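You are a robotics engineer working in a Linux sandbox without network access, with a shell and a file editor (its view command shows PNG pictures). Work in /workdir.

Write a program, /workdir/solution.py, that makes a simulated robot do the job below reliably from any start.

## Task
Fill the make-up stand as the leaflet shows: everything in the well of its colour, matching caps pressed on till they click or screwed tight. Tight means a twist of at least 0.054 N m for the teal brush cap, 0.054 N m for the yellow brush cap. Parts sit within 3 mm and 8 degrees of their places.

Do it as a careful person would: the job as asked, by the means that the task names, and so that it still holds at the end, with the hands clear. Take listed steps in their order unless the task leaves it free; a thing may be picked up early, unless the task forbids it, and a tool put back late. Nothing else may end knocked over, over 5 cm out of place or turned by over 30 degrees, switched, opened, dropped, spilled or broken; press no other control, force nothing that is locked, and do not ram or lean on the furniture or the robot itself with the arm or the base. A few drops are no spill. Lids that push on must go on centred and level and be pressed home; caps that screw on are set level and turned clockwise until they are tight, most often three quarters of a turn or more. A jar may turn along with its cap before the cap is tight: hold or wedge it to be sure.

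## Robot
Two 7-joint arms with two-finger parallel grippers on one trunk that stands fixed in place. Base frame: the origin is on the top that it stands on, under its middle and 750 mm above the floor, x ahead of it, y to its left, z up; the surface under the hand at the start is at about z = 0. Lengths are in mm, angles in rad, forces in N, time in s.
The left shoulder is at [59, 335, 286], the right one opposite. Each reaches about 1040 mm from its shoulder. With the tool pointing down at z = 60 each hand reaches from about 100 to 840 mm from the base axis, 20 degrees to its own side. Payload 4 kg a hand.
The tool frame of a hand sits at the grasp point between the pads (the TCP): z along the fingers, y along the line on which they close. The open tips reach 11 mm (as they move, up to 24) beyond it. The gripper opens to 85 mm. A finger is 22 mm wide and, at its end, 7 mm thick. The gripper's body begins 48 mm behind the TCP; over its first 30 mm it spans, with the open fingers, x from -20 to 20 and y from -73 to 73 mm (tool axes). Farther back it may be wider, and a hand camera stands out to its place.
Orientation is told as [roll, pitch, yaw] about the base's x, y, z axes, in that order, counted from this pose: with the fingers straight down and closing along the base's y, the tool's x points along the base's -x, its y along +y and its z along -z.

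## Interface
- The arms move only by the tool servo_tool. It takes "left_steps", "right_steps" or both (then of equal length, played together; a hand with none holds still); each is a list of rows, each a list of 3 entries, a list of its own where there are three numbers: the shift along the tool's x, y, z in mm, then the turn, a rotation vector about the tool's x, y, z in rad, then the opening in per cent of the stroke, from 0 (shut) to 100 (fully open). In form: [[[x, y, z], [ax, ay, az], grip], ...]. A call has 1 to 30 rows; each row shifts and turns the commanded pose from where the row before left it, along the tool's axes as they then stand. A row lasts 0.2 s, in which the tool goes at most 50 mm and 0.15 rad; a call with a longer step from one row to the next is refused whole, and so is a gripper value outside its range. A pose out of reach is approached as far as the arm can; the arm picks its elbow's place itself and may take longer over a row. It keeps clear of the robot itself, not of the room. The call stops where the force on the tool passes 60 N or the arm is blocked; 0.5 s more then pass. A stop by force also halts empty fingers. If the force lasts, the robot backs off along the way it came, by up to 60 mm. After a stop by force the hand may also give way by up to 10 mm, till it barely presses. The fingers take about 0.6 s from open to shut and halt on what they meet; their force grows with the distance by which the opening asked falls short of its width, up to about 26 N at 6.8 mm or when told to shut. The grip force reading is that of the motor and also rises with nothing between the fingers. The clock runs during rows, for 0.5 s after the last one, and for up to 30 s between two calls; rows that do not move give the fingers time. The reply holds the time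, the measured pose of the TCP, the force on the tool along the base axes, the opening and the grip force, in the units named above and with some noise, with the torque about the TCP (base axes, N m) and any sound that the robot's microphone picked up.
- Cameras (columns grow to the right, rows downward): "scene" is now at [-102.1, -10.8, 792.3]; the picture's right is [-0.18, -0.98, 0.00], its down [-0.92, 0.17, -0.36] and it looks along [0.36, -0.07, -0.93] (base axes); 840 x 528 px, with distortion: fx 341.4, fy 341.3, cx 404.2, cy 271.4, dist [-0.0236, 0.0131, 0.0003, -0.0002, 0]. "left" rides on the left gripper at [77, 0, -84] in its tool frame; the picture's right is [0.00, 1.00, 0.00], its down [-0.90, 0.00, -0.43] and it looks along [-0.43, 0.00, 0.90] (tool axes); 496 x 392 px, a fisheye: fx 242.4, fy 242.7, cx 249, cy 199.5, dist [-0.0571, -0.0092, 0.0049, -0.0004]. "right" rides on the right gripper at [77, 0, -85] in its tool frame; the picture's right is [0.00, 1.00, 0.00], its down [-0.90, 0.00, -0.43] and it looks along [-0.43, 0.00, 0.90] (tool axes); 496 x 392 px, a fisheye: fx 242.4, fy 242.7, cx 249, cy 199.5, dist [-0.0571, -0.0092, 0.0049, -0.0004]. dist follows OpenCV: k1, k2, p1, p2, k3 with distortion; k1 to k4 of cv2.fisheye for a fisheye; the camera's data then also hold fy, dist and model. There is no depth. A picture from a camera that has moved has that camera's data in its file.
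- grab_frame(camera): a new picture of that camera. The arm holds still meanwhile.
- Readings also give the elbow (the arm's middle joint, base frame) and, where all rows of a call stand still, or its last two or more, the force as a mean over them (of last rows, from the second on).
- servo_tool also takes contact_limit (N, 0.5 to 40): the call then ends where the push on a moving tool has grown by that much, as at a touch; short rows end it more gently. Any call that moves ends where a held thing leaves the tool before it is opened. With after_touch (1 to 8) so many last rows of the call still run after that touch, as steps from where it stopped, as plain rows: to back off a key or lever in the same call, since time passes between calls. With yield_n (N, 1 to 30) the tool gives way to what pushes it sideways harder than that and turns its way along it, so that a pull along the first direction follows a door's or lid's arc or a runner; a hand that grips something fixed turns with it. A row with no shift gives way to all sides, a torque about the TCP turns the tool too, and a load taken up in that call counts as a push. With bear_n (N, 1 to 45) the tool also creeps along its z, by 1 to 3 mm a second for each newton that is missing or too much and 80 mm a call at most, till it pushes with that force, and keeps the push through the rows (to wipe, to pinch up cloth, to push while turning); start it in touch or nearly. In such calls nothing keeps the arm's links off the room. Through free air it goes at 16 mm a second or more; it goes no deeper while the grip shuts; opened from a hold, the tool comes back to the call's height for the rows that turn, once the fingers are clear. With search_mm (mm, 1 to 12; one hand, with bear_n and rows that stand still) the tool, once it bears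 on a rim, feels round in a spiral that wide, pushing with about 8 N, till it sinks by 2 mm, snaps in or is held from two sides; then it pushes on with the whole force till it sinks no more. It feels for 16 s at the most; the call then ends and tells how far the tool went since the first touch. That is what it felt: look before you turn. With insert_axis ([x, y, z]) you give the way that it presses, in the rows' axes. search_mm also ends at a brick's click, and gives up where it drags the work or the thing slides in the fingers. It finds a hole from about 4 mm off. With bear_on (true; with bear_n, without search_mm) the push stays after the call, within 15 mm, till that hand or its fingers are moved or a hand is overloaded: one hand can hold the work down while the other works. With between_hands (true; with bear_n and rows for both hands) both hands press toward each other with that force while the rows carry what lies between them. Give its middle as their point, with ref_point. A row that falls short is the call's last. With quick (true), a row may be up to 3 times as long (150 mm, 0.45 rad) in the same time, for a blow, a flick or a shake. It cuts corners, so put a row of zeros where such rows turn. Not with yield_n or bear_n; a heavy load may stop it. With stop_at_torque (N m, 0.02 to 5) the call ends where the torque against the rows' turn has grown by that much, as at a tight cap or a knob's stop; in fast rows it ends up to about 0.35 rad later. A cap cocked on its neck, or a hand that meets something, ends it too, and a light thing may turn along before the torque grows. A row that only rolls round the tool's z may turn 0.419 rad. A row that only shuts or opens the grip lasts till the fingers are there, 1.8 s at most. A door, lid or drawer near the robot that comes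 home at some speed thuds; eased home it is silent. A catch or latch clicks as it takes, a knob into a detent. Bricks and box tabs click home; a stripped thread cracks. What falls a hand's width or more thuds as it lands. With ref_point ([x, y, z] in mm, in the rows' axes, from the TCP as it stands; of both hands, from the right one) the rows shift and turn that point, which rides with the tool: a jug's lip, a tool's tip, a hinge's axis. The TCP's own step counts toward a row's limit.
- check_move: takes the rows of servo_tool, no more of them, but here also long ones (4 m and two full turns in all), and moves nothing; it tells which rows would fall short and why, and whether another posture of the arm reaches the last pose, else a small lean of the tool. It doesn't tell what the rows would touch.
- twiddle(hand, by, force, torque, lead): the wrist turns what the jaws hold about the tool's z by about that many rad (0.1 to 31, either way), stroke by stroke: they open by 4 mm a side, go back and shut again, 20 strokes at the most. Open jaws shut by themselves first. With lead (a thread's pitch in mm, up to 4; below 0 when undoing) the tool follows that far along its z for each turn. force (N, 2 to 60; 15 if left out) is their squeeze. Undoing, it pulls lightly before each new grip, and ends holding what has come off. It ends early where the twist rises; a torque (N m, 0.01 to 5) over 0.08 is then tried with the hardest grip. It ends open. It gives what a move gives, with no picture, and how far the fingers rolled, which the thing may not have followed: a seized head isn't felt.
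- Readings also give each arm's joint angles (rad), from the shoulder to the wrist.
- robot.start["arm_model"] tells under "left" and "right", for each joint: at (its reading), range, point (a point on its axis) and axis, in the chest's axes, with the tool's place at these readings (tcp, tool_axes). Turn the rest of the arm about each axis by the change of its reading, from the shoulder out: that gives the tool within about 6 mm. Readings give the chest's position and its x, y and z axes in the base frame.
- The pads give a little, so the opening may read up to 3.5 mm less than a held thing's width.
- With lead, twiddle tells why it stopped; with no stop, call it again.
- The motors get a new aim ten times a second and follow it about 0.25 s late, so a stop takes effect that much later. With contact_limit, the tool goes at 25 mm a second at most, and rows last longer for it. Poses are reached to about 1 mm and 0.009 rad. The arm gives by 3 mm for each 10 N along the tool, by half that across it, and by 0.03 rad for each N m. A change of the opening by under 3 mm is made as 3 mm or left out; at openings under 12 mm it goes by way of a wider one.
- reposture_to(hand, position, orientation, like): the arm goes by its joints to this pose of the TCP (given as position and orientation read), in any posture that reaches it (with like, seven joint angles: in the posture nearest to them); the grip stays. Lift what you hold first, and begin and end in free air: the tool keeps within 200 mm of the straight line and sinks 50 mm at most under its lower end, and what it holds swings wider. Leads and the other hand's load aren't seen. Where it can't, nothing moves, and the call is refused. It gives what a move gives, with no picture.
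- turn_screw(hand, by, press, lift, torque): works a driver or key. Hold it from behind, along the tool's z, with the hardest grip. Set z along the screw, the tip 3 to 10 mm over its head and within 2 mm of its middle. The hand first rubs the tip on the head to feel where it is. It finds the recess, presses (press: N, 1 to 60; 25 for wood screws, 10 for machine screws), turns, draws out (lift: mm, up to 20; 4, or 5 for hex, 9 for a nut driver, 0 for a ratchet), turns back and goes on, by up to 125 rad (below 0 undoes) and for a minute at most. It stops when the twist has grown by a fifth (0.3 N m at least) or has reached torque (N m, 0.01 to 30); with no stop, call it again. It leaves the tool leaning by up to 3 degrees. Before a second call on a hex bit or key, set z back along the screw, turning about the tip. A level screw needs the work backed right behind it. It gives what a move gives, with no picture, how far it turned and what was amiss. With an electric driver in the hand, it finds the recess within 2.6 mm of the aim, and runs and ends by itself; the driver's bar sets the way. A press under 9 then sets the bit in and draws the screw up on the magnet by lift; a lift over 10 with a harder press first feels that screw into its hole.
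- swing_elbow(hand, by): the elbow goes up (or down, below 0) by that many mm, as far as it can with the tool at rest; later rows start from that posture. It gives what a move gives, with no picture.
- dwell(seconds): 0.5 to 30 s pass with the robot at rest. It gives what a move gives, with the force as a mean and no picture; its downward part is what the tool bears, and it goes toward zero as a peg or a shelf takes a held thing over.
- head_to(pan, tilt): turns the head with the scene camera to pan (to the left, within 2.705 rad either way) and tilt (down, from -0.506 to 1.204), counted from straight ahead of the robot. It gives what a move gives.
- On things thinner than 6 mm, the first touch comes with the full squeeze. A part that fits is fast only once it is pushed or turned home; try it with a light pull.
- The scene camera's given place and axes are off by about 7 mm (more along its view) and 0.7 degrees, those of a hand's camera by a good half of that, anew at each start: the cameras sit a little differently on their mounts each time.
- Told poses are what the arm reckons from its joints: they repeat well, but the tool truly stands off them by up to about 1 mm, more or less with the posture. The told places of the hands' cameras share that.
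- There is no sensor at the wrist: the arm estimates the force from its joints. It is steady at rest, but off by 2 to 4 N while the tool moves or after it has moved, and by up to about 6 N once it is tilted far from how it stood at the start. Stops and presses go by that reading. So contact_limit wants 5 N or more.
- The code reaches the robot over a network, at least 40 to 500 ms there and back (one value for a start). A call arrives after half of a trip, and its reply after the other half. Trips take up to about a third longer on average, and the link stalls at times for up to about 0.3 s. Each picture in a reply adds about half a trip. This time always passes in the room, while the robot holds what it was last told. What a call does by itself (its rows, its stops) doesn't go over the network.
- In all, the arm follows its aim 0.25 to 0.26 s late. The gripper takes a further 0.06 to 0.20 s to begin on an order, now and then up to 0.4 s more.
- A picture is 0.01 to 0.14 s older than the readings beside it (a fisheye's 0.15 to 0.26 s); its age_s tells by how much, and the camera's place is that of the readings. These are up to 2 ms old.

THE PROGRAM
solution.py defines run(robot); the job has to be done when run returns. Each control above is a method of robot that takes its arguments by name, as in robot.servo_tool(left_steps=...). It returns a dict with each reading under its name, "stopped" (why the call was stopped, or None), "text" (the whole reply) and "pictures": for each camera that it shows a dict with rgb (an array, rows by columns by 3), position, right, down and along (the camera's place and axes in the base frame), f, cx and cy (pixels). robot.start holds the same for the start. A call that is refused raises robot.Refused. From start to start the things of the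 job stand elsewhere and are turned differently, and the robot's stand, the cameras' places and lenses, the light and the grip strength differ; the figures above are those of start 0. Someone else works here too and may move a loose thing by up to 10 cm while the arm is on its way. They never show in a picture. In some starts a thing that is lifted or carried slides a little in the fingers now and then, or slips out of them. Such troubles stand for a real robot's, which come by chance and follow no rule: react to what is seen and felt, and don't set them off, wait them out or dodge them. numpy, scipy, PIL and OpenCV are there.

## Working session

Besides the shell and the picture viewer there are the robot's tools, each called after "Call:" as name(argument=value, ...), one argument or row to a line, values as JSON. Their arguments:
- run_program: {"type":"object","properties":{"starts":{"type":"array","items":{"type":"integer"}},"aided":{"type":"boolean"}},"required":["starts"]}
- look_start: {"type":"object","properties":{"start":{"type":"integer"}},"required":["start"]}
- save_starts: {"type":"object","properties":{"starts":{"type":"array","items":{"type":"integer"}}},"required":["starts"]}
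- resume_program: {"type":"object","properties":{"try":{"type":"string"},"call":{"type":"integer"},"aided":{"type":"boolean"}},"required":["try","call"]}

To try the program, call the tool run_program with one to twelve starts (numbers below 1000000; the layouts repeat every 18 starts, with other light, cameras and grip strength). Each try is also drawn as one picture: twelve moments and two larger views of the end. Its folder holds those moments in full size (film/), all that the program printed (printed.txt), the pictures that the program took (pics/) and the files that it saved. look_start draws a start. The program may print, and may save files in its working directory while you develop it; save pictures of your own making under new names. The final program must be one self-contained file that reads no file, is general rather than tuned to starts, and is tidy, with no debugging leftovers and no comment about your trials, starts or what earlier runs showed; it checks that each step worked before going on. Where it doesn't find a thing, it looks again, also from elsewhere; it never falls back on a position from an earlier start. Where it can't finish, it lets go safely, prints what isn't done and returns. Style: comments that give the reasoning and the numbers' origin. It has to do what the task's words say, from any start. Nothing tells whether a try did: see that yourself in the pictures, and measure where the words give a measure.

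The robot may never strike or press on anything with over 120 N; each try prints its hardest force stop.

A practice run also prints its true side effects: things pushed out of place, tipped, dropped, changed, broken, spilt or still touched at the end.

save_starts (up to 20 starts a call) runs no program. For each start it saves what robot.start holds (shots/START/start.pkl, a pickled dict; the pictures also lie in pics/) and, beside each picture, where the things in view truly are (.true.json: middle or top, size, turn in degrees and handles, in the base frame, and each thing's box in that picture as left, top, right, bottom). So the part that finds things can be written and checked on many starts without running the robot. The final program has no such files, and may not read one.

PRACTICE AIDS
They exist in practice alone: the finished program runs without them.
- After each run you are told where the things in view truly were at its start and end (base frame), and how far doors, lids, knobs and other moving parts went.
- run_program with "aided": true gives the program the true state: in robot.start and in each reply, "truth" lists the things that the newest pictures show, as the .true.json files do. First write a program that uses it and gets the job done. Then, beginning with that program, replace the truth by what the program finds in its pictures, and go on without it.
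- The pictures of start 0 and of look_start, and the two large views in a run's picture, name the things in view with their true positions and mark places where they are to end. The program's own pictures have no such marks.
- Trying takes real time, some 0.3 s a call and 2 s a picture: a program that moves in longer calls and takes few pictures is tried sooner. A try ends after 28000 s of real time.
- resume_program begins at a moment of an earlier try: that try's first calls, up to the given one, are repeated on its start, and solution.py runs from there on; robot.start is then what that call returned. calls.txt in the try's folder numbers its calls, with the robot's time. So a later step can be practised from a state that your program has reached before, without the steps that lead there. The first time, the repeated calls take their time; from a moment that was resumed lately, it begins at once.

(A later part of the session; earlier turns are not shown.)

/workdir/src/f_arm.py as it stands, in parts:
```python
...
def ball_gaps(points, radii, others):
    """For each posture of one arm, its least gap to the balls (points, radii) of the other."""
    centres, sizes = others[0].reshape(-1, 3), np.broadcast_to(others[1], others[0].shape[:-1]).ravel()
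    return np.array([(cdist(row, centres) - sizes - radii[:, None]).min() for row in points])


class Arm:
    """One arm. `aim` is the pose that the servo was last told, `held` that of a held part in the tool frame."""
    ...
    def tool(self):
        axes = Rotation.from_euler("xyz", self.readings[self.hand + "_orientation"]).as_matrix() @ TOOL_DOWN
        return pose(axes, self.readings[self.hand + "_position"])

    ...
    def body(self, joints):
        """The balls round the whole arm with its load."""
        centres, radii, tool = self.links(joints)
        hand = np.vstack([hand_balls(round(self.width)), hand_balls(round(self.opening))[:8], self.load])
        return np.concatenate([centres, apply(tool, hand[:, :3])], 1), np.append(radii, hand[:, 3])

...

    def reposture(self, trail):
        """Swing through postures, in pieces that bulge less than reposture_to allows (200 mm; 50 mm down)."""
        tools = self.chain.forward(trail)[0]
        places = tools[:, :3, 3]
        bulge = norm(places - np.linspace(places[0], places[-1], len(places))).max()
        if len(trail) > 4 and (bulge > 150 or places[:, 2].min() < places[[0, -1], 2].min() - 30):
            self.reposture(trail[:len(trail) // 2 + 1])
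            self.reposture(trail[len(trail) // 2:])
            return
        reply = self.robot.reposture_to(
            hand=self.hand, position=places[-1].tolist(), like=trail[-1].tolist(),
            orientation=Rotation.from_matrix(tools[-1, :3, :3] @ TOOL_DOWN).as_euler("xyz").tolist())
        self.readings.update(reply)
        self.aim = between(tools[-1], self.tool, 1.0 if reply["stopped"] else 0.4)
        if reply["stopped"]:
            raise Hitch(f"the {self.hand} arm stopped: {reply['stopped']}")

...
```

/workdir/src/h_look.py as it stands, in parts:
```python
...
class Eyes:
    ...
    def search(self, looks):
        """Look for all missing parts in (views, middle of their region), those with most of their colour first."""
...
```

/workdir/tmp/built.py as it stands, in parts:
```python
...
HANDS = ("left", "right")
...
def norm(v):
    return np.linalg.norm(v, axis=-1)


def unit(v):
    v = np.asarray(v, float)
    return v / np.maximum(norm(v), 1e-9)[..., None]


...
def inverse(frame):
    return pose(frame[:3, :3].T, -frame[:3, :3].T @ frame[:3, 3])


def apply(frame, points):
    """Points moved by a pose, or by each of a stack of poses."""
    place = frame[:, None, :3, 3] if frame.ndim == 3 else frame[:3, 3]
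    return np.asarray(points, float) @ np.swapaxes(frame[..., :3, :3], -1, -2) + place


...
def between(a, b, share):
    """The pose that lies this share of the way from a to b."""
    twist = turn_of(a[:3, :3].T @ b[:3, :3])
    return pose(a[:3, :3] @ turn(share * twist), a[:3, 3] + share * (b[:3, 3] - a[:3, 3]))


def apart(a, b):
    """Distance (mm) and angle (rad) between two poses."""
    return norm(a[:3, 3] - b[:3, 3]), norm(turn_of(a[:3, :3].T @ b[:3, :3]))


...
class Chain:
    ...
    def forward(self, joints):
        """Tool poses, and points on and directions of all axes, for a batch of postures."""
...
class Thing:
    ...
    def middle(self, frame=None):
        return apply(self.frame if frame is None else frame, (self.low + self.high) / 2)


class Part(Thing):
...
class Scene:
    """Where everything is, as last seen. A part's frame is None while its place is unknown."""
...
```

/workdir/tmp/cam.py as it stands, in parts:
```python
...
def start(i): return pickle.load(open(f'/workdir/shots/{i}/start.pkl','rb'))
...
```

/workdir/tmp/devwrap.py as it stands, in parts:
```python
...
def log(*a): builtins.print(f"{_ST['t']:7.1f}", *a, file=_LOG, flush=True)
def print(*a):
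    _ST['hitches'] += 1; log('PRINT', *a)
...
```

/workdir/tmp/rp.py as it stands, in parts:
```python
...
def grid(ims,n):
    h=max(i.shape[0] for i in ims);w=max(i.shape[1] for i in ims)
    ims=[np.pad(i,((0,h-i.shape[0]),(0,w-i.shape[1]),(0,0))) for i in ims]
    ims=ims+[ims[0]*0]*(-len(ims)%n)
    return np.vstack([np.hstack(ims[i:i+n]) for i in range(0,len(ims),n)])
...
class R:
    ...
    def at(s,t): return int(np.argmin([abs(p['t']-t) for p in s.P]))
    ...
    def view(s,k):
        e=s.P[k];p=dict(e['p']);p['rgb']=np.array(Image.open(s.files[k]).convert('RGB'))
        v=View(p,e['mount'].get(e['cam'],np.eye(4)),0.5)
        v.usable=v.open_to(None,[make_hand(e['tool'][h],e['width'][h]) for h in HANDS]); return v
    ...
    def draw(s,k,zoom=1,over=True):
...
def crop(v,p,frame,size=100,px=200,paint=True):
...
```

```bash
cd /workdir/tmp; cat > v6.py <<'EOF'
from rp import *
import cam,ast
s=cam.start(0);sc=Scene();A={h:Arm(None,dict(s),sc,h) for h in HANDS}
def feat(h,a,b,o):
    arm=A[h];oth=A['left' if h=='right' else 'right'];tr=np.linspace(a,b,40)
    T=arm.chain.forward(tr)[0];P=T[:,:3,3];d=unit(P[-1]-P[0]);u=np.clip((P-P[0])@d,0,norm(P[-1]-P[0]))
    pts,rad=arm.body(tr)
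    return f"bulge {norm(P-P[0]-u[:,None]*d).max():.0f} sink {P[[0,-1],2].min()-P[:,2].min():.0f} rise {P[:,2].max()-P[[0,-1],2].max():.0f} other {ball_gaps(pts,rad,oth.body(np.array(o))).min():.0f} trunk {(norm(pts[...,:2])-rad).min():.0f} tilt {np.degrees(np.arccos(-T[[0,-1],2,2])).round()} {np.degrees(np.arccos(-T[:,2,2])).max():.0f} dq {(np.array(b)-a).round(1)} to {P[-1].round()} q2 {b[1]:.2f}"
for f in sorted(glob.glob(f'../runs/{sys.argv[1]}_*/log.txt')):
    q={}
    for l in open(f):
        if 'REFUSED' in l:
            m=re.search(r'moved (\w+) (\[\[.*\]\]) (\[.*\])',l);h=m[1];Q=ast.literal_eval(m[2]);i=HANDS.index(h)
            print('NO ',l[:7],h[0],feat(h,np.array(Q[i]),ast.literal_eval(m[3]),Q[1-i]))
        elif ' q [' in l:
            h='left' if l.split()[2]=='l' else 'right';n=np.array(re.search(r' q \[(.*?)\]',l)[1].split(),float)
            if 'reposture' in l and h in q and len(q)==2: print('ok ',l[:7],h[0],feat(h,q[h],n,q['left' if h=='right' else 'right']))
            q[h]=n
        elif 'look_round.move' in l: q.pop('left' if l.split()[2]=='l' else 'right',None)
EOF
python3 v6.py 017 | tr -s ' '; python3 rp.py 017_start7 t347 t366.8 t373.7
```

```text
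ok 147.2 l bulge 43 sink 0 rise 0 other 142 trunk 119 tilt [4. 2.] 4 dq [ 0.2 0.1 -0.9 -0.5 0.4 0.1 -0.9] to [ 240. -137. 215.] q2 0.50
ok 220.6 r bulge 10 sink 0 rise 0 other 155 trunk 261 tilt [ 3. 33.] 33 dq [-0.9 0.5 -0.7 0.1 -0.4 0. 4.3] to [ 224. -319. 177.] q2 0.30
ok 666.8 l bulge 15 sink 4 rise 0 other 175 trunk 167 tilt [14. 1.] 14 dq [ 0.4 -0.4 1.1 0.6 -0.3 -0.4 1.2] to [335. 166. 194.] q2 0.20
ok 686.8 l bulge 9 sink 3 rise 0 other 243 trunk 187 tilt [1. 2.] 2 dq [-0.3 0.1 -0.8 -0.2 0.2 0. -0.3] to [302. 22. 194.] q2 0.30
ok 887.9 r bulge 32 sink 19 rise 0 other 245 trunk 220 tilt [ 3. 30.] 30 dq [-1.5 0.1 -1. 0.2 0.2 0.4 1.5] to [ 167. -339. 181.] q2 0.30
ok 930.4 r bulge 104 sink 0 rise 104 other 215 trunk 72 tilt [22. 48.] 48 dq [-1.2 -1.1 -1.7 -0.1 0.5 0.2 2.1] to [ 388. -313. 189.] q2 -0.70
NO 948.2 r bulge 64 sink 0 rise 34 other 223 trunk 65 tilt [45. 10.] 45 dq [ 1.6 1. 1. -0.1 0. 0.4 -1.9] to [ 285. -166. 278.] q2 0.33
NO 948.2 r bulge 21 sink 0 rise 5 other 221 trunk 61 tilt [45. 11.] 45 dq [ 1.4 0.8 1. -0.3 -0. 0.4 -2. ] to [ 364. -197. 352.] q2 0.09
NO 948.2 r bulge 16 sink 0 rise 1 other 224 trunk 69 tilt [45. 21.] 45 dq [ 1.3 0.9 1. -0.4 -0.3 0.3 -1.7] to [ 425. -118. 403.] q2 0.22
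NO 948.2 r bulge 41 sink 0 rise 3 other 228 trunk 75 tilt [45. 20.] 45 dq [ 1. 0.8 0.9 -0.4 0. 0.3 -2. ] to [ 481. -288. 416.] q2 0.16
NO 948.2 r bulge 45 sink 0 rise 19 other 225 trunk 67 tilt [45. 7.] 45 dq [ 1.4 0.9 0.9 -0.1 0. 0.1 -2. ] to [ 348. -142. 293.] q2 0.22
NO 948.2 r bulge 24 sink 0 rise 21 other 227 trunk 62 tilt [45. 11.] 45 dq [ 1.4 0.8 1.2 -0.2 -0. 0.2 -1.7] to [ 408. -233. 319.] q2 0.10
NO 948.2 r bulge 20 sink 0 rise 1 other 220 trunk 69 tilt [45. 8.] 45 dq [ 1.2 0.8 0.8 -0.3 -0.1 0.4 0.8] to [ 376. -179. 375.] q2 0.14
NO 948.2 r bulge 19 sink 0 rise 1 other 223 trunk 65 tilt [45. 7.] 45 dq [ 1.3 0.8 1. -0.3 -0.1 0.4 0.9] to [ 376. -184. 370.] q2 0.09
ok 957.6 r bulge 16 sink 0 rise 0 other 189 trunk 68 tilt [48. 15.] 48 dq [ 1.1 0.9 0.6 -0.3 0.1 0.3 0.7] to [ 392. -173. 401.] q2 0.20
ok 961.4 r bulge 23 sink 0 rise 0 other 114 trunk 270 tilt [15. 47.] 47 dq [ 1.1 1. 0.5 -0.3 0.1 0.5 0.6] to [309. -77. 166.] q2 1.20
NO 350.6 l bulge 88 sink 2 rise 79 other 109 trunk 96 tilt [35. 55.] 55 dq [-3.2 -0.8 -2.1 0. 0.6 -2.1 -1. ] to [324. -35. 190.] q2 -0.49
NO 350.6 l bulge 112 sink 2 rise 105 other 111 trunk 62 tilt [35. 55.] 55 dq [-3. -0.9 -1.7 0. 0.6 -2.4 -1.1] to [324. -35. 190.] q2 -0.62
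NO 350.6 l bulge 28 sink 0 rise 0 other 104 trunk 96 tilt [35. 58.] 58 dq [-1.6 -0.4 -1.1 -0.2 0.6 -0.9 -0.6] to [397. -51. 366.] q2 -0.16
ok 359.6 l bulge 29 sink 0 rise 4 other 145 trunk 71 tilt [32. 53.] 53 dq [-1.3 -0.6 -1. 0. 0.2 -1.1 -0.7] to [ 231. -102. 302.] q2 -0.30
ok 365.3 l bulge 36 sink 12 rise 0 other 142 trunk 71 tilt [53. 57.] 57 dq [-2. -0.2 -1. 0.1 0.4 -1.1 -0.2] to [354. -16. 198.] q2 -0.50
NO 101.5 l bulge 87 sink 0 rise 69 other 141 trunk 161 tilt [24. 24.] 24 dq [ 2.8 0.8 1.9 -0.7 0.2 0.3 -0.2] to [338. 48. 196.] q2 0.56
ok 104.5 l bulge 46 sink 0 rise 0 other 168 trunk 76 tilt [27. 25.] 27 dq [ 0. -0.3 -0.5 -0.8 0. 0.3 0.1] to [370. 73. 224.] q2 -0.60
ok 107.8 l bulge 3 sink 0 rise 0 other 131 trunk 41 tilt [25. 37.] 37 dq [ 0.1 -0.1 0. -0.2 0.2 0.1 0. ] to [406. 33. 263.] q2 -0.70
ok 109.2 l bulge 2 sink 0 rise 0 other 131 trunk 41 tilt [37. 25.] 37 dq [ 0. 0.1 0. 0.2 -0.2 -0.1 0. ] to [342. 43. 224.] q2 -0.60
ok 110.5 l bulge 0 sink 0 rise 0 other 176 trunk 54 tilt [25. 23.] 25 dq [ 0. 0.1 -0.1 0. 0.1 0. 0. ] to [338. 32. 257.] q2 -0.50
ok 111.5 l bulge 1 sink 0 rise 0 other 176 trunk 73 tilt [23. 25.] 25 dq [-0.1 -0.1 0.1 0. -0.1 0. 0. ] to [370. 73. 224.] q2 -0.60
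ok 113.2 l bulge 3 sink 0 rise 0 other 216 trunk 76 tilt [25. 18.] 25 dq [-0.1 0. 0.1 0.1 -0.3 0. -0.1] to [343. 82. 195.] q2 -0.60
ok 114.6 l bulge 3 sink 0 rise 0 other 216 trunk 76 tilt [18. 25.] 25 dq [ 0.1 0. -0.1 -0.1 0.3 0. 0.1] to [370. 73. 224.] q2 -0.60
ok 116.0 l bulge 2 sink 0 rise 0 other 216 trunk 76 tilt [25. 15.] 25 dq [-0.2 0. -0.2 0. -0.1 -0.1 0. ] to [379. 38. 189.] q2 -0.60
ok 117.3 l bulge 1 sink 0 rise 0 other 194 trunk 75 tilt [15. 23.] 23 dq [0.2 0. 0.1 0. 0.1 0.1 0. ] to [344. 46. 212.] q2 -0.60
NO 117.3 l bulge 41 sink 0 rise 0 other 205 trunk 60 tilt [24. 18.] 24 dq [ 0.9 0.7 1.2 0.1 -0.1 0.3 2.3] to [261. 187. 374.] q2 0.06
ok 125.2 l bulge 71 sink 0 rise 12 other 194 trunk 72 tilt [23. 20.] 23 dq [ 0.9 0.8 1.1 0. 0.1 -0.1 2.3] to [440. 175. 427.] q2 0.20
ok 132.9 l bulge 18 sink 0 rise 0 other 295 trunk 278 tilt [20. 23.] 23 dq [ 1.3 0.4 1. 0. -0.1 0.1 2.4] to [345. 47. 215.] q2 0.60
ok 252.0 l bulge 72 sink 0 rise 41 other 312 trunk 199 tilt [0. 3.] 10 dq [-1. 1. -0.9 -0.1 -0.6 -0.6 0.2] to [282. 99. 204.] q2 0.20
ok 288.2 r bulge 30 sink 0 rise 3 other 279 trunk 241 tilt [ 2. 38.] 38 dq [-1. 1. -1.3 -0.2 -0.6 -0.2 3.8] to [262. -72. 161.] q2 0.60
ok 439.6 r bulge 22 sink 0 rise 10 other 107 trunk 119 tilt [ 4. 24.] 24 dq [-0.2 -0.5 0.3 0.8 -0.4 -0.5 2. ] to [ 314. -129. 192.] q2 -0.00
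ok 446.6 r bulge 145 sink 0 rise 76 other 270 trunk 100 tilt [24. 63.] 63 dq [-1.1 -1.1 -2.4 0. 0.5 0.5 -1.6] to [ 137. -227. 175.] q2 -1.10
ok 468.3 r bulge 93 sink 0 rise 0 other 339 trunk 62 tilt [63. 66.] 66 dq [ 1.3 0.1 2. -0.2 0. -0.2 1.9] to [ 174. -138. 500.] q2 -1.00
ok 473.9 r bulge 84 sink 0 rise 1 other 326 trunk 160 tilt [66. 46.] 67 dq [ 1.3 0.1 1.8 -0.2 0.1 0. 1.7] to [356. -88. 167.] q2 -0.90
ok 499.1 r bulge 0 sink 0 rise 0 other 307 trunk 307 tilt [46. 39.] 46 dq [ 0. 0.1 -0.1 0. 0.1 0. -3.3] to [361. -84. 189.] q2 -0.80
ok 513.0 l bulge 59 sink 0 rise 28 other 119 trunk 199 tilt [2. 3.] 9 dq [-0.9 0.9 -0.9 -0.1 -0.5 -0.5 -0.1] to [282. 99. 204.] q2 0.20
NO 551.6 r bulge 6 sink 0 rise 0 other 193 trunk 190 tilt [37. 55.] 55 dq [ 0.2 -0.3 -0.1 -0.1 -0. -0. 3.2] to [239. 38. 194.] q2 -1.08
NO 551.6 r bulge 2 sink 0 rise 0 other 193 trunk 190 tilt [37. 55.] 55 dq [ 0.3 -0.1 0.1 -0.1 -0.4 0. 3.6] to [240. 38. 194.] q2 -0.90
NO 551.6 r bulge 51 sink 0 rise 16 other 249 trunk 226 tilt [37. 28.] 37 dq [-1.1 0.7 -1. -0. -0.6 0.2 2.1] to [290. -45. 314.] q2 -0.08
NO 551.6 r bulge 141 sink 0 rise 123 other 191 trunk 155 tilt [37. 55.] 55 dq [-1.8 1.4 -1.5 -0.1 -1.2 0.7 4.3] to [240. 38. 194.] q2 0.62
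NO 551.6 r bulge 119 sink 0 rise 3 other 247 trunk 284 tilt [37. 75.] 75 dq [-1. 0.7 -1. -0. 1. -1. 0.5] to [508. 25. 508.] q2 -0.09
NO 551.6 r bulge 123 sink 0 rise 12 other 234 trunk 265 tilt [37. 71.] 72 dq [-1.2 0.7 -1.2 -0. 1.1 -0.9 0.5] to [495. 38. 489.] q2 -0.06
ok 560.5 r bulge 70 sink 0 rise 0 other 330 trunk 289 tilt [39. 65.] 65 dq [-1. 0.6 -0.9 0.2 0.8 -0.9 0.6] to [504. -72. 416.] q2 -0.20
ok 567.3 r bulge 52 sink 0 rise 0 other 217 trunk 190 tilt [65. 54.] 65 dq [-1.1 0.6 -1. 0.2 0.7 -0.8 0.6] to [266. 21. 193.] q2 0.40
ok 583.7 r bulge 35 sink 0 rise 0 other 38 trunk 145 tilt [54. 55.] 55 dq [ 0.2 0.1 -0.7 -0.3 -0.5 0.6 0.3] to [145. 228. 244.] q2 0.50
ok 588.4 r bulge 68 sink 5 rise 0 other 32 trunk 127 tilt [55. 2.] 55 dq [ 0. 0.1 -0.2 -0.3 -0.6 1.3 0.3] to [199. 62. 163.] q2 0.60
ok 704.5 l bulge 49 sink 0 rise 19 other 383 trunk 247 tilt [ 2. 10.] 10 dq [-1.3 0.9 -0.9 0. -0.6 -0.5 0.5] to [298. 199. 184.] q2 0.20
ok 804.8 l bulge 82 sink 0 rise 0 other 123 trunk 183 tilt [11. 50.] 50 dq [-0.2 0. -0.3 0.1 -1.3 -1. -1.3] to [402. -89. 291.] q2 0.30
ok 809.9 l bulge 108 sink 6 rise 0 other 142 trunk 202 tilt [50. 15.] 50 dq [-0.3 0. -0.3 0.2 -1.6 -1. -1.1] to [184. 213. 167.] q2 0.30
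ok 859.6 l bulge 67 sink 0 rise 15 other 203 trunk 184 tilt [12. 4.] 18 dq [ 0.7 -1. 1.6 0.2 0.1 -0.3 0.9] to [216. 396. 294.] q2 -0.60
ok 1025.4 l bulge 84 sink 0 rise 44 other 358 trunk 249 tilt [ 4. 35.] 35 dq [-0.6 1.3 -1. -0.7 0.1 -0.2 -0.1] to [421. 252. 189.] q2 0.70
ok 1074.9 l bulge 35 sink 28 rise 0 other 150 trunk 161 tilt [36. 2.] 36 dq [-0.7 0.3 -1.2 0.5 0.4 0.2 1.7] to [227. 45. 198.] q2 1.00
```

View /workdir/tmp/o.png

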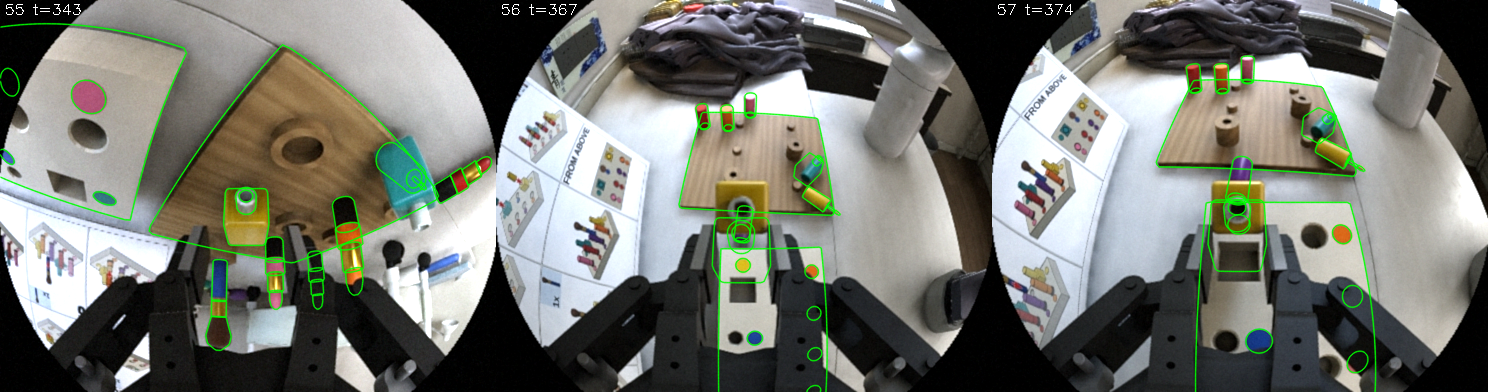

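```bash
cd /workdir/tmp; python3 - <<'EOF'
s=open('v6.py').read()
a=s.index('    return f"bulge');b=s.index('for f in sorted')
s=s[:a]+'''    up=T[0,2,:3];tl=np.degrees(np.arccos(np.clip(T[:,2,:3]@up,-1,1)));te=np.degrees(np.arccos(np.clip(T[:,2,:3]@T[-1,2,:3],-1,1)))
    dev=np.degrees([apart(between(T[0],T[-1],s),t)[1] for s,t in zip(np.linspace(0,1,40),T)]).max()
    return f"tilt max {tl.max():.0f} end {tl[-1]:.0f} fromend {te.max():.0f} dev {dev:.0f} maxdq {abs(np.array(b)-a).max():.1f}"
'''+s[b:]
s=s.replace("print('ok ',l[:7],h[0],","print('ok ',l[:7],h[0],re.search(r' w (\\S+)',l)[1],").replace("len(q)==2:","len(q)==2 and 10<float(re.search(r' w (\\S+)',l)[1])<29:")
open('v6.py','w').write(s)
EOF
python3 v6.py 017 | tr -s ' ' | paste - - ; awk '$1>=96 && $1<=136' ../runs/017_start8/log.txt | grep -v "pic \|REFUSED" | cut -c1-170 | head -8
```

```text
ok 147.2 l 27.9 tilt max 6 end 6 fromend 7 dev 5 maxdq 0.9	ok 686.8 l 18.9 tilt max 2 end 2 fromend 2 dev 2 maxdq 0.8
NO 948.2 r tilt max 49 end 37 fromend 37 dev 27 maxdq 1.9	NO 948.2 r tilt max 60 end 55 fromend 55 dev 23 maxdq 2.0
NO 948.2 r tilt max 64 end 54 fromend 55 dev 31 maxdq 1.7	NO 948.2 r tilt max 70 end 63 fromend 63 dev 25 maxdq 2.0
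NO 948.2 r tilt max 59 end 52 fromend 52 dev 26 maxdq 2.0	NO 948.2 r tilt max 61 end 56 fromend 56 dev 24 maxdq 1.7
NO 948.2 r tilt max 38 end 38 fromend 38 dev 8 maxdq 1.2	NO 948.2 r tilt max 40 end 40 fromend 40 dev 9 maxdq 1.3
ok 957.6 r 20.4 tilt max 36 end 36 fromend 36 dev 7 maxdq 1.1	ok 961.4 r 20.4 tilt max 60 end 60 fromend 60 dev 8 maxdq 1.1
NO 350.6 l tilt max 90 end 90 fromend 90 dev 32 maxdq 3.2	NO 350.6 l tilt max 90 end 90 fromend 90 dev 37 maxdq 3.0
NO 350.6 l tilt max 60 end 60 fromend 60 dev 13 maxdq 1.6	ok 359.6 l 28.1 tilt max 69 end 69 fromend 69 dev 13 maxdq 1.3
ok 365.3 l 28.1 tilt max 50 end 50 fromend 50 dev 11 maxdq 2.0	NO 101.5 l tilt max 19 end 0 fromend 19 dev 19 maxdq 2.8
ok 104.5 l 27.9 tilt max 6 end 6 fromend 6 dev 3 maxdq 0.8	ok 107.8 l 27.9 tilt max 14 end 14 fromend 14 dev 0 maxdq 0.2
ok 109.2 l 27.9 tilt max 14 end 14 fromend 14 dev 0 maxdq 0.2	ok 110.5 l 27.9 tilt max 3 end 3 fromend 3 dev 0 maxdq 0.1
ok 111.5 l 27.9 tilt max 3 end 3 fromend 3 dev 0 maxdq 0.1	ok 113.2 l 27.9 tilt max 11 end 11 fromend 11 dev 0 maxdq 0.3
ok 114.6 l 27.9 tilt max 11 end 11 fromend 11 dev 0 maxdq 0.3	ok 116.0 l 27.9 tilt max 11 end 11 fromend 11 dev 0 maxdq 0.2
ok 117.3 l 27.9 tilt max 9 end 9 fromend 9 dev 0 maxdq 0.2	NO 117.3 l tilt max 38 end 38 fromend 38 dev 7 maxdq 2.3
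ok 125.2 l 27.9 tilt max 9 end 8 fromend 8 dev 5 maxdq 2.3	ok 132.9 l 27.9 tilt max 8 end 8 fromend 8 dev 7 maxdq 2.4
ok 468.3 r 20.3 tilt max 14 end 14 fromend 14 dev 10 maxdq 2.0	ok 473.9 r 20.3 tilt max 24 end 24 fromend 24 dev 7 maxdq 1.8
NO 551.6 r tilt max 92 end 92 fromend 92 dev 176 maxdq 3.2	NO 551.6 r tilt max 92 end 92 fromend 92 dev 176 maxdq 3.6
NO 551.6 r tilt max 59 end 59 fromend 59 dev 12 maxdq 2.1	NO 551.6 r tilt max 92 end 92 fromend 92 dev 176 maxdq 4.3
NO 551.6 r tilt max 111 end 111 fromend 111 dev 21 maxdq 1.0	NO 551.6 r tilt max 108 end 108 fromend 108 dev 23 maxdq 1.2
ok 560.5 r 19.9 tilt max 101 end 101 fromend 101 dev 16 maxdq 1.0	ok 567.3 r 19.9 tilt max 30 end 21 fromend 21 dev 18 maxdq 1.1
ok 1074.9 l 25.6 tilt max 43 end 37 fromend 37 dev 16 maxdq 1.7	
   96.5 #36 l g.take.grip 2 [211.  332.3  53.4] F [-2.3  2.6 -0.2] w 27.9
   96.5 LOSE teal nail polish
   99.3 #37 l deliver.withdraw.move 11 [210.8 332.3 196. ] F [-0.5 -0.7  0.1] w 27.9
  101.5 #38 r make_way.travel.move 6 [ 279.9 -330.2  280.3] F [ 0.2  0.9 -0.4] w 0.0 q [ 0.6 -0.2  0.5  2.1  0.1  1.2  2.5]
  104.5 #39 l insert.carry.travel.reposture 0 [338.2  47.4 196.1] F [-1.6  1.2  0.1] w 27.9 q [-1.9 -0.6 -2.5  1.5 -0.   1.4 -2.3] miss 0.15
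  106.4 #40 r make_way.travel.move 5 [ 280.  -400.4  280.4] F [ 0.3 -0.8 -0.7] w 0.0 q [ 0.6 -0.2  0.7  2.1  0.2  1.2  2.8]
  107.8 #41 l insert.carry.travel.reposture 0 [388.2  30.6 259.6] F [-2.4  1.8 -0.9] w 27.9 q [-1.8 -0.7 -2.5  1.3  0.2  1.5 -2.3] miss 0.16
  109.2 #42 l insert.carry.travel.reposture 0 [337.6  48.  196.2] F [-0.8 -1.  -0.2] w 27.9 q [-1.8 -0.6 -2.5  1.5 -0.   1.4 -2.3] miss 0.17
```

```bash
cd /workdir; cat > tmp/pk.py <<'EOF'
import sys,glob,re
for f in sorted(glob.glob(f'/workdir/runs/{sys.argv[1]}*/log.txt')):
    L=open(f).read().split('\n')
    for i,l in enumerate(L):
        if 'PECK' in l:
            seat=[float(x) for x in re.search(r'\[(.*)\]',l)[1].split()];out=[]
            j=i-1
            while True:
                if 'feel' in L[j] and 'press' not in L[j]:
                    p=[float(x) for x in re.search(r'\[(.*?)\]',L[j])[1].split()];out.append('%.1f,%.1f:%.1f'%tuple(a-b for a,b in zip(p,seat)))
                j+=1
                if j>=len(L) or j>i and 'try_at' not in L[j]: break
            ih=next(x for x in L[i::-1] if 'inhand' in x);rf=next(x for x in L[i::-1] if 'refit' in x)
            print(f.split('/')[-2],l[:38].split(' seat')[0],'true',ih.split('true')[1],'host',rf.split('err')[-1].split('tilt')[0],' '.join(out))
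EOF
python3 tmp/pk.py 017 | tr -s ' '; awk '$1>=1003 && $1<=1012' runs/017_start1/log.txt | cut -c1-170; awk '$1>=935 && $1<=1000' runs/017_start8/log.txt | grep "PLAN\|PRINT\|inhand\|release.grip"| cut -c1-170; cd tmp; cat > v7.py <<'EOF'
from rp import *
ims=[]
for a in sys.argv[1:]:
    if a[0]=='-': continue
    n,t=a.split(':');r=R(n.replace('_','_start'));ims+=[r.draw(r.at(float(x)),1,'-n' not in sys.argv) for x in t.split(',')]
cv2.imwrite('o.png',grid(ims,min(3,len(ims))))
EOF
python3 v7.py 017_1:777.9,1008.5,839.1 017_8:242.3,506.7,1050.7
```

```text
017_start1 306.9 PECK teal brush cap true [ 0.7 -0.2 -0. ] host [-1.7 -0.7 0. ] -0.3,-0.3:4.6 0.8,0.9:-1.2
017_start1 450.4 PECK yellow brush cap true [ 1.5 0. -1.4] host [-0.6 1.8 0. ] -0.2,0.4:4.0 0.8,-1.0:-2.0
017_start1 1048.6 PECK purple lipstick cap true [-0.9 -0.5 -0.5] host [-1.4 0. -0. ] 0.1,0.2:17.8 -0.3,0.7:18.6 0.4,-0.6:18.1 -1.0,-0.3:18.4 1.2,-0.3:0.8
017_start7 380.6 PECK yellow nail polish true [17. 0. 18.1] host [ 0.8 0. -0. ] 0.3,-0.6:17.8 -0.7,3.3:17.6 0.0,-2.8:17.5 -3.0,-0.8:17.9 2.7,1.2:17.4 0.8,6.3:16.0 -0.4,-7.0:17.4 -2.5,3.3:17.7 2.4,-3.0:17.6 3.0,2.7:17.6 -2.9,-3.1:17.6 0.3,9.4:13.7 0.3,-9.2:17.7
017_start8 324.8 PECK teal brush cap true [-0.5 0.3 -0.5] host [-1.1 0.6 0. ] 0.1,-0.3:5.2 0.6,1.3:4.5 0.0,-1.1:5.5 -0.2,-0.8:-0.8
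017_start8 1056.4 PECK blue blusher brush true [ 0.3 -0.4 0.4] host [0.4 0.3 0.2] -0.2,0.6:19.0 0.0,-4.0:21.0 -0.6,2.2:5.4
 1004.0 #314 r carry.travel.move 10 [283.9 -31.5 178.7] F [-1.6  0.3 -1.2] w 20.1 q [-0.2  0.5 -1.1  2.1  0.1  0.7  1.2]
 1004.0 #315 pic 96
 1004.0 inhand purple lipstick cap true [-0.1  0.  -1. ]
 1004.0 refit purple lipstick [-0.3  0.   0. ] 0.0deg err [-1.2  0.5  0. ] tilt 0/0
 1008.5 #316 r insert.lower.feel 13 [284.6 -31.3 129.1] F [1.2 0.9 0.3] w 20.1
 1008.5 #317 pic 97
 1008.5 inhand purple lipstick cap true [-0.6  0.2 -0.8]
 1008.5 PRINT purple lipstick cap: the purple lipstick may have been moved
 1010.8 #318 r do_step.advance.deliver 2 [284.7 -31.3 129.1] F [1.3 1.1 0.3] w 20.1
  939.3 inhand purple lipstick cap true [ 0.3 -0.2 -0.2]
  942.9 inhand purple lipstick cap true [ 0.   0.4 -0.2]
  947.8 #324 r insert.release.grip 2 [262.2 112.4  80.4] F [-2.1  0.8 -1.9] w 31.9
  950.4 PLAN 0.3s orange lipstick cap [ 218.6 -165.5   29.8] z[0.0, -0.0, 1.0] right (12, 1) 0.1 32.0 -> None
  966.4 PRINT orange lipstick cap: the hand can't put the orange lipstick cap there as it holds it
  969.8 inhand orange lipstick cap true [-0.5  0.3 -1.5]
  979.2 #339 r lay_down.release.grip 2 [300.9 -75.4  26.3] F [ 0.1  0.8 -1.3] w 31.9
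  982.2 PLAN 0.1s orange lipstick cap [300. -75.  22.] z[-0.0, 0.0, 1.0] right (0, 0) 0.1 32.0 -> None
```

View /workdir/tmp/o.png

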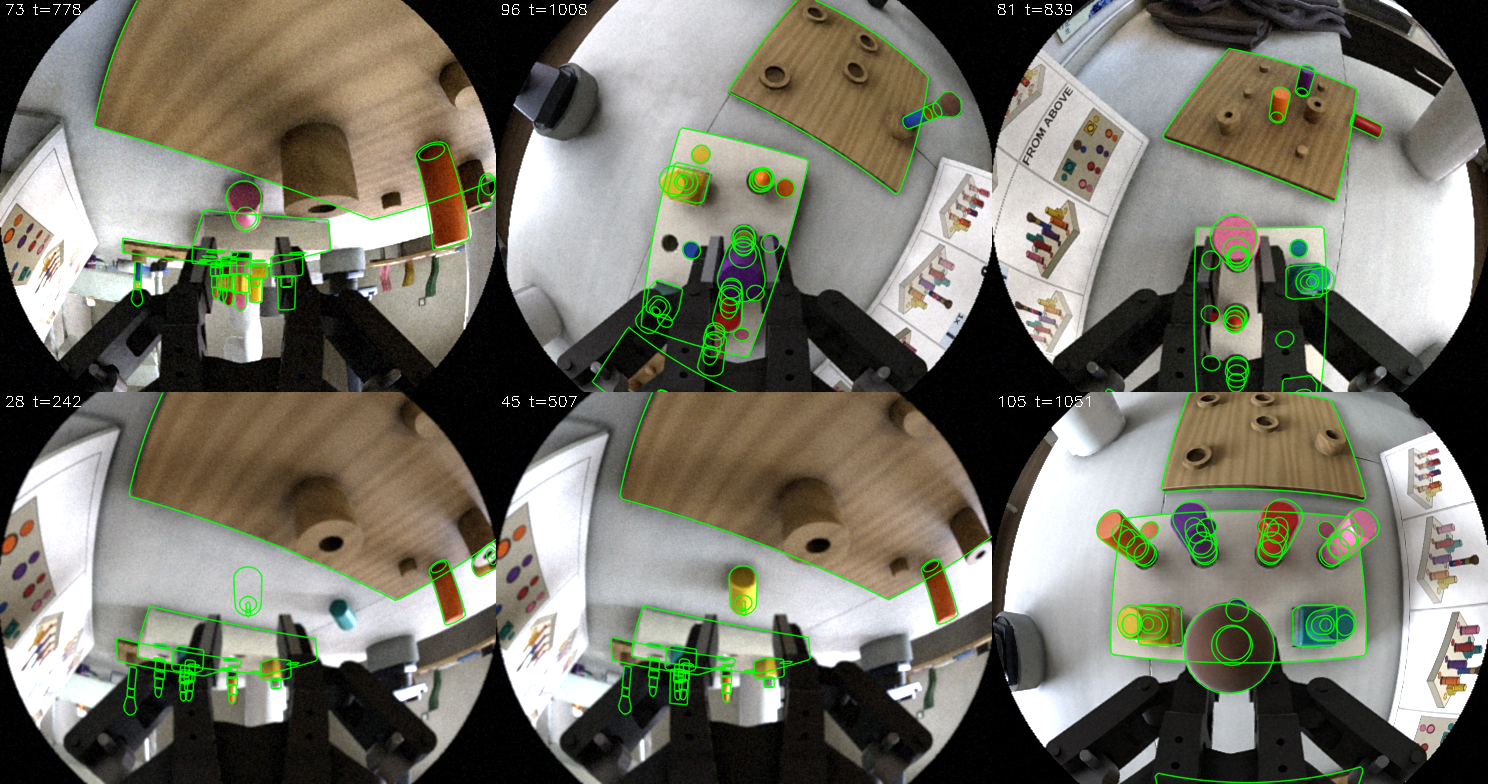

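```bash
cd /workdir; awk '$1>=222 && $1<=243' runs/017_start8/log.txt | grep -v "pic " | cut -c1-150; cd tmp; cat > v8.py <<'EOF'
from rp import *
D=[]
for n in sys.argv[1:]:
    r=R(n);g=None
    for k,e in enumerate(r.P):
        if e['held'] is None: g=None;continue
        if e['who'][-1]=='take' or g is None: g=e['held'];D.append([])
        t={x['name']:x for x in e['truth']}.get(e['part'])
        if e['who'][-1] in('take','look_round') or e['who'][-2]=='take' or e['who'][-1]=='approach' or not t or e['width'][e['cam']]<5 or len(D[-1])>=3: continue
        p=Part(*e['part'].split(' ',1));T=apply(inverse(e['tool'][e['cam']]),t['centre'])
        if norm(T-p.middle(g))<40: D[-1].append((n,k,e['part'],g,T))
D=[d for d in D if d];print(len(D),sum(map(len,D)));pickle.dump(D,open('inhand.pkl','wb'))
ims=[];Rs={}
for d in D:
    n,k,nm,g,T=d[-1];r=Rs.setdefault(n,None) or R(n);Rs[n]=r;p=Part(*nm.split(' ',1))
    ims.append(crop(r.view(k),p,r.arm(k).tool@g,60,110))
cv2.imwrite('o.png',grid(ims[:56],14))
EOF
python3 v8.py 014_start8 014_start10 017_start1 017_start8 017_start7
```

```text
  224.4 #86 r deliver.lay_down.feel 30 [335.5 -70.5  31. ] F [ 0.1  0.1 -1. ] w 18.8
  225.5 #87 r deliver.lay_down.feel 2 [335.7 -70.3  27.1] F [ 0.6 -0.3 -0.1] w 18.8 stopped in row 2 (right hand): TOUCH
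  226.7 #88 r lay_down.release.grip 2 [335.6 -70.3  27. ] F [ 0.4 -0.1 -1. ] w 32.5
  229.7 #89 r release.withdraw.move 12 [336.7 -71.5 175.5] F [ 0.2 -0.2 -0.5] w 32.5
  229.7 PLAN 0.3s teal brush cap [324.5 -50.5  10.3] z[0.5, -0.87, -0.03] right (55, 0) 0.2 32.0 -> None
  236.2 #90 r approach.travel.move 27 [346.2 -87.8 172.7] F [-0.2  0.4 -0.9] w 32.5 q [ 0.9  0.6  1.   2.  -1.   1.4 -0.4]
  236.2 refit teal brush cap [-1.6  0.8  0. ] 0.0deg err [-1.1  0.3  0.3] tilt 92/92
  242.3 #92 r approach.lower.feel 26 [344.4 -87.   60.6] F [-0.4  0.2  0.8] w 32.5
  242.3 PRINT brush cap: the stand may have been moved
96 163
```

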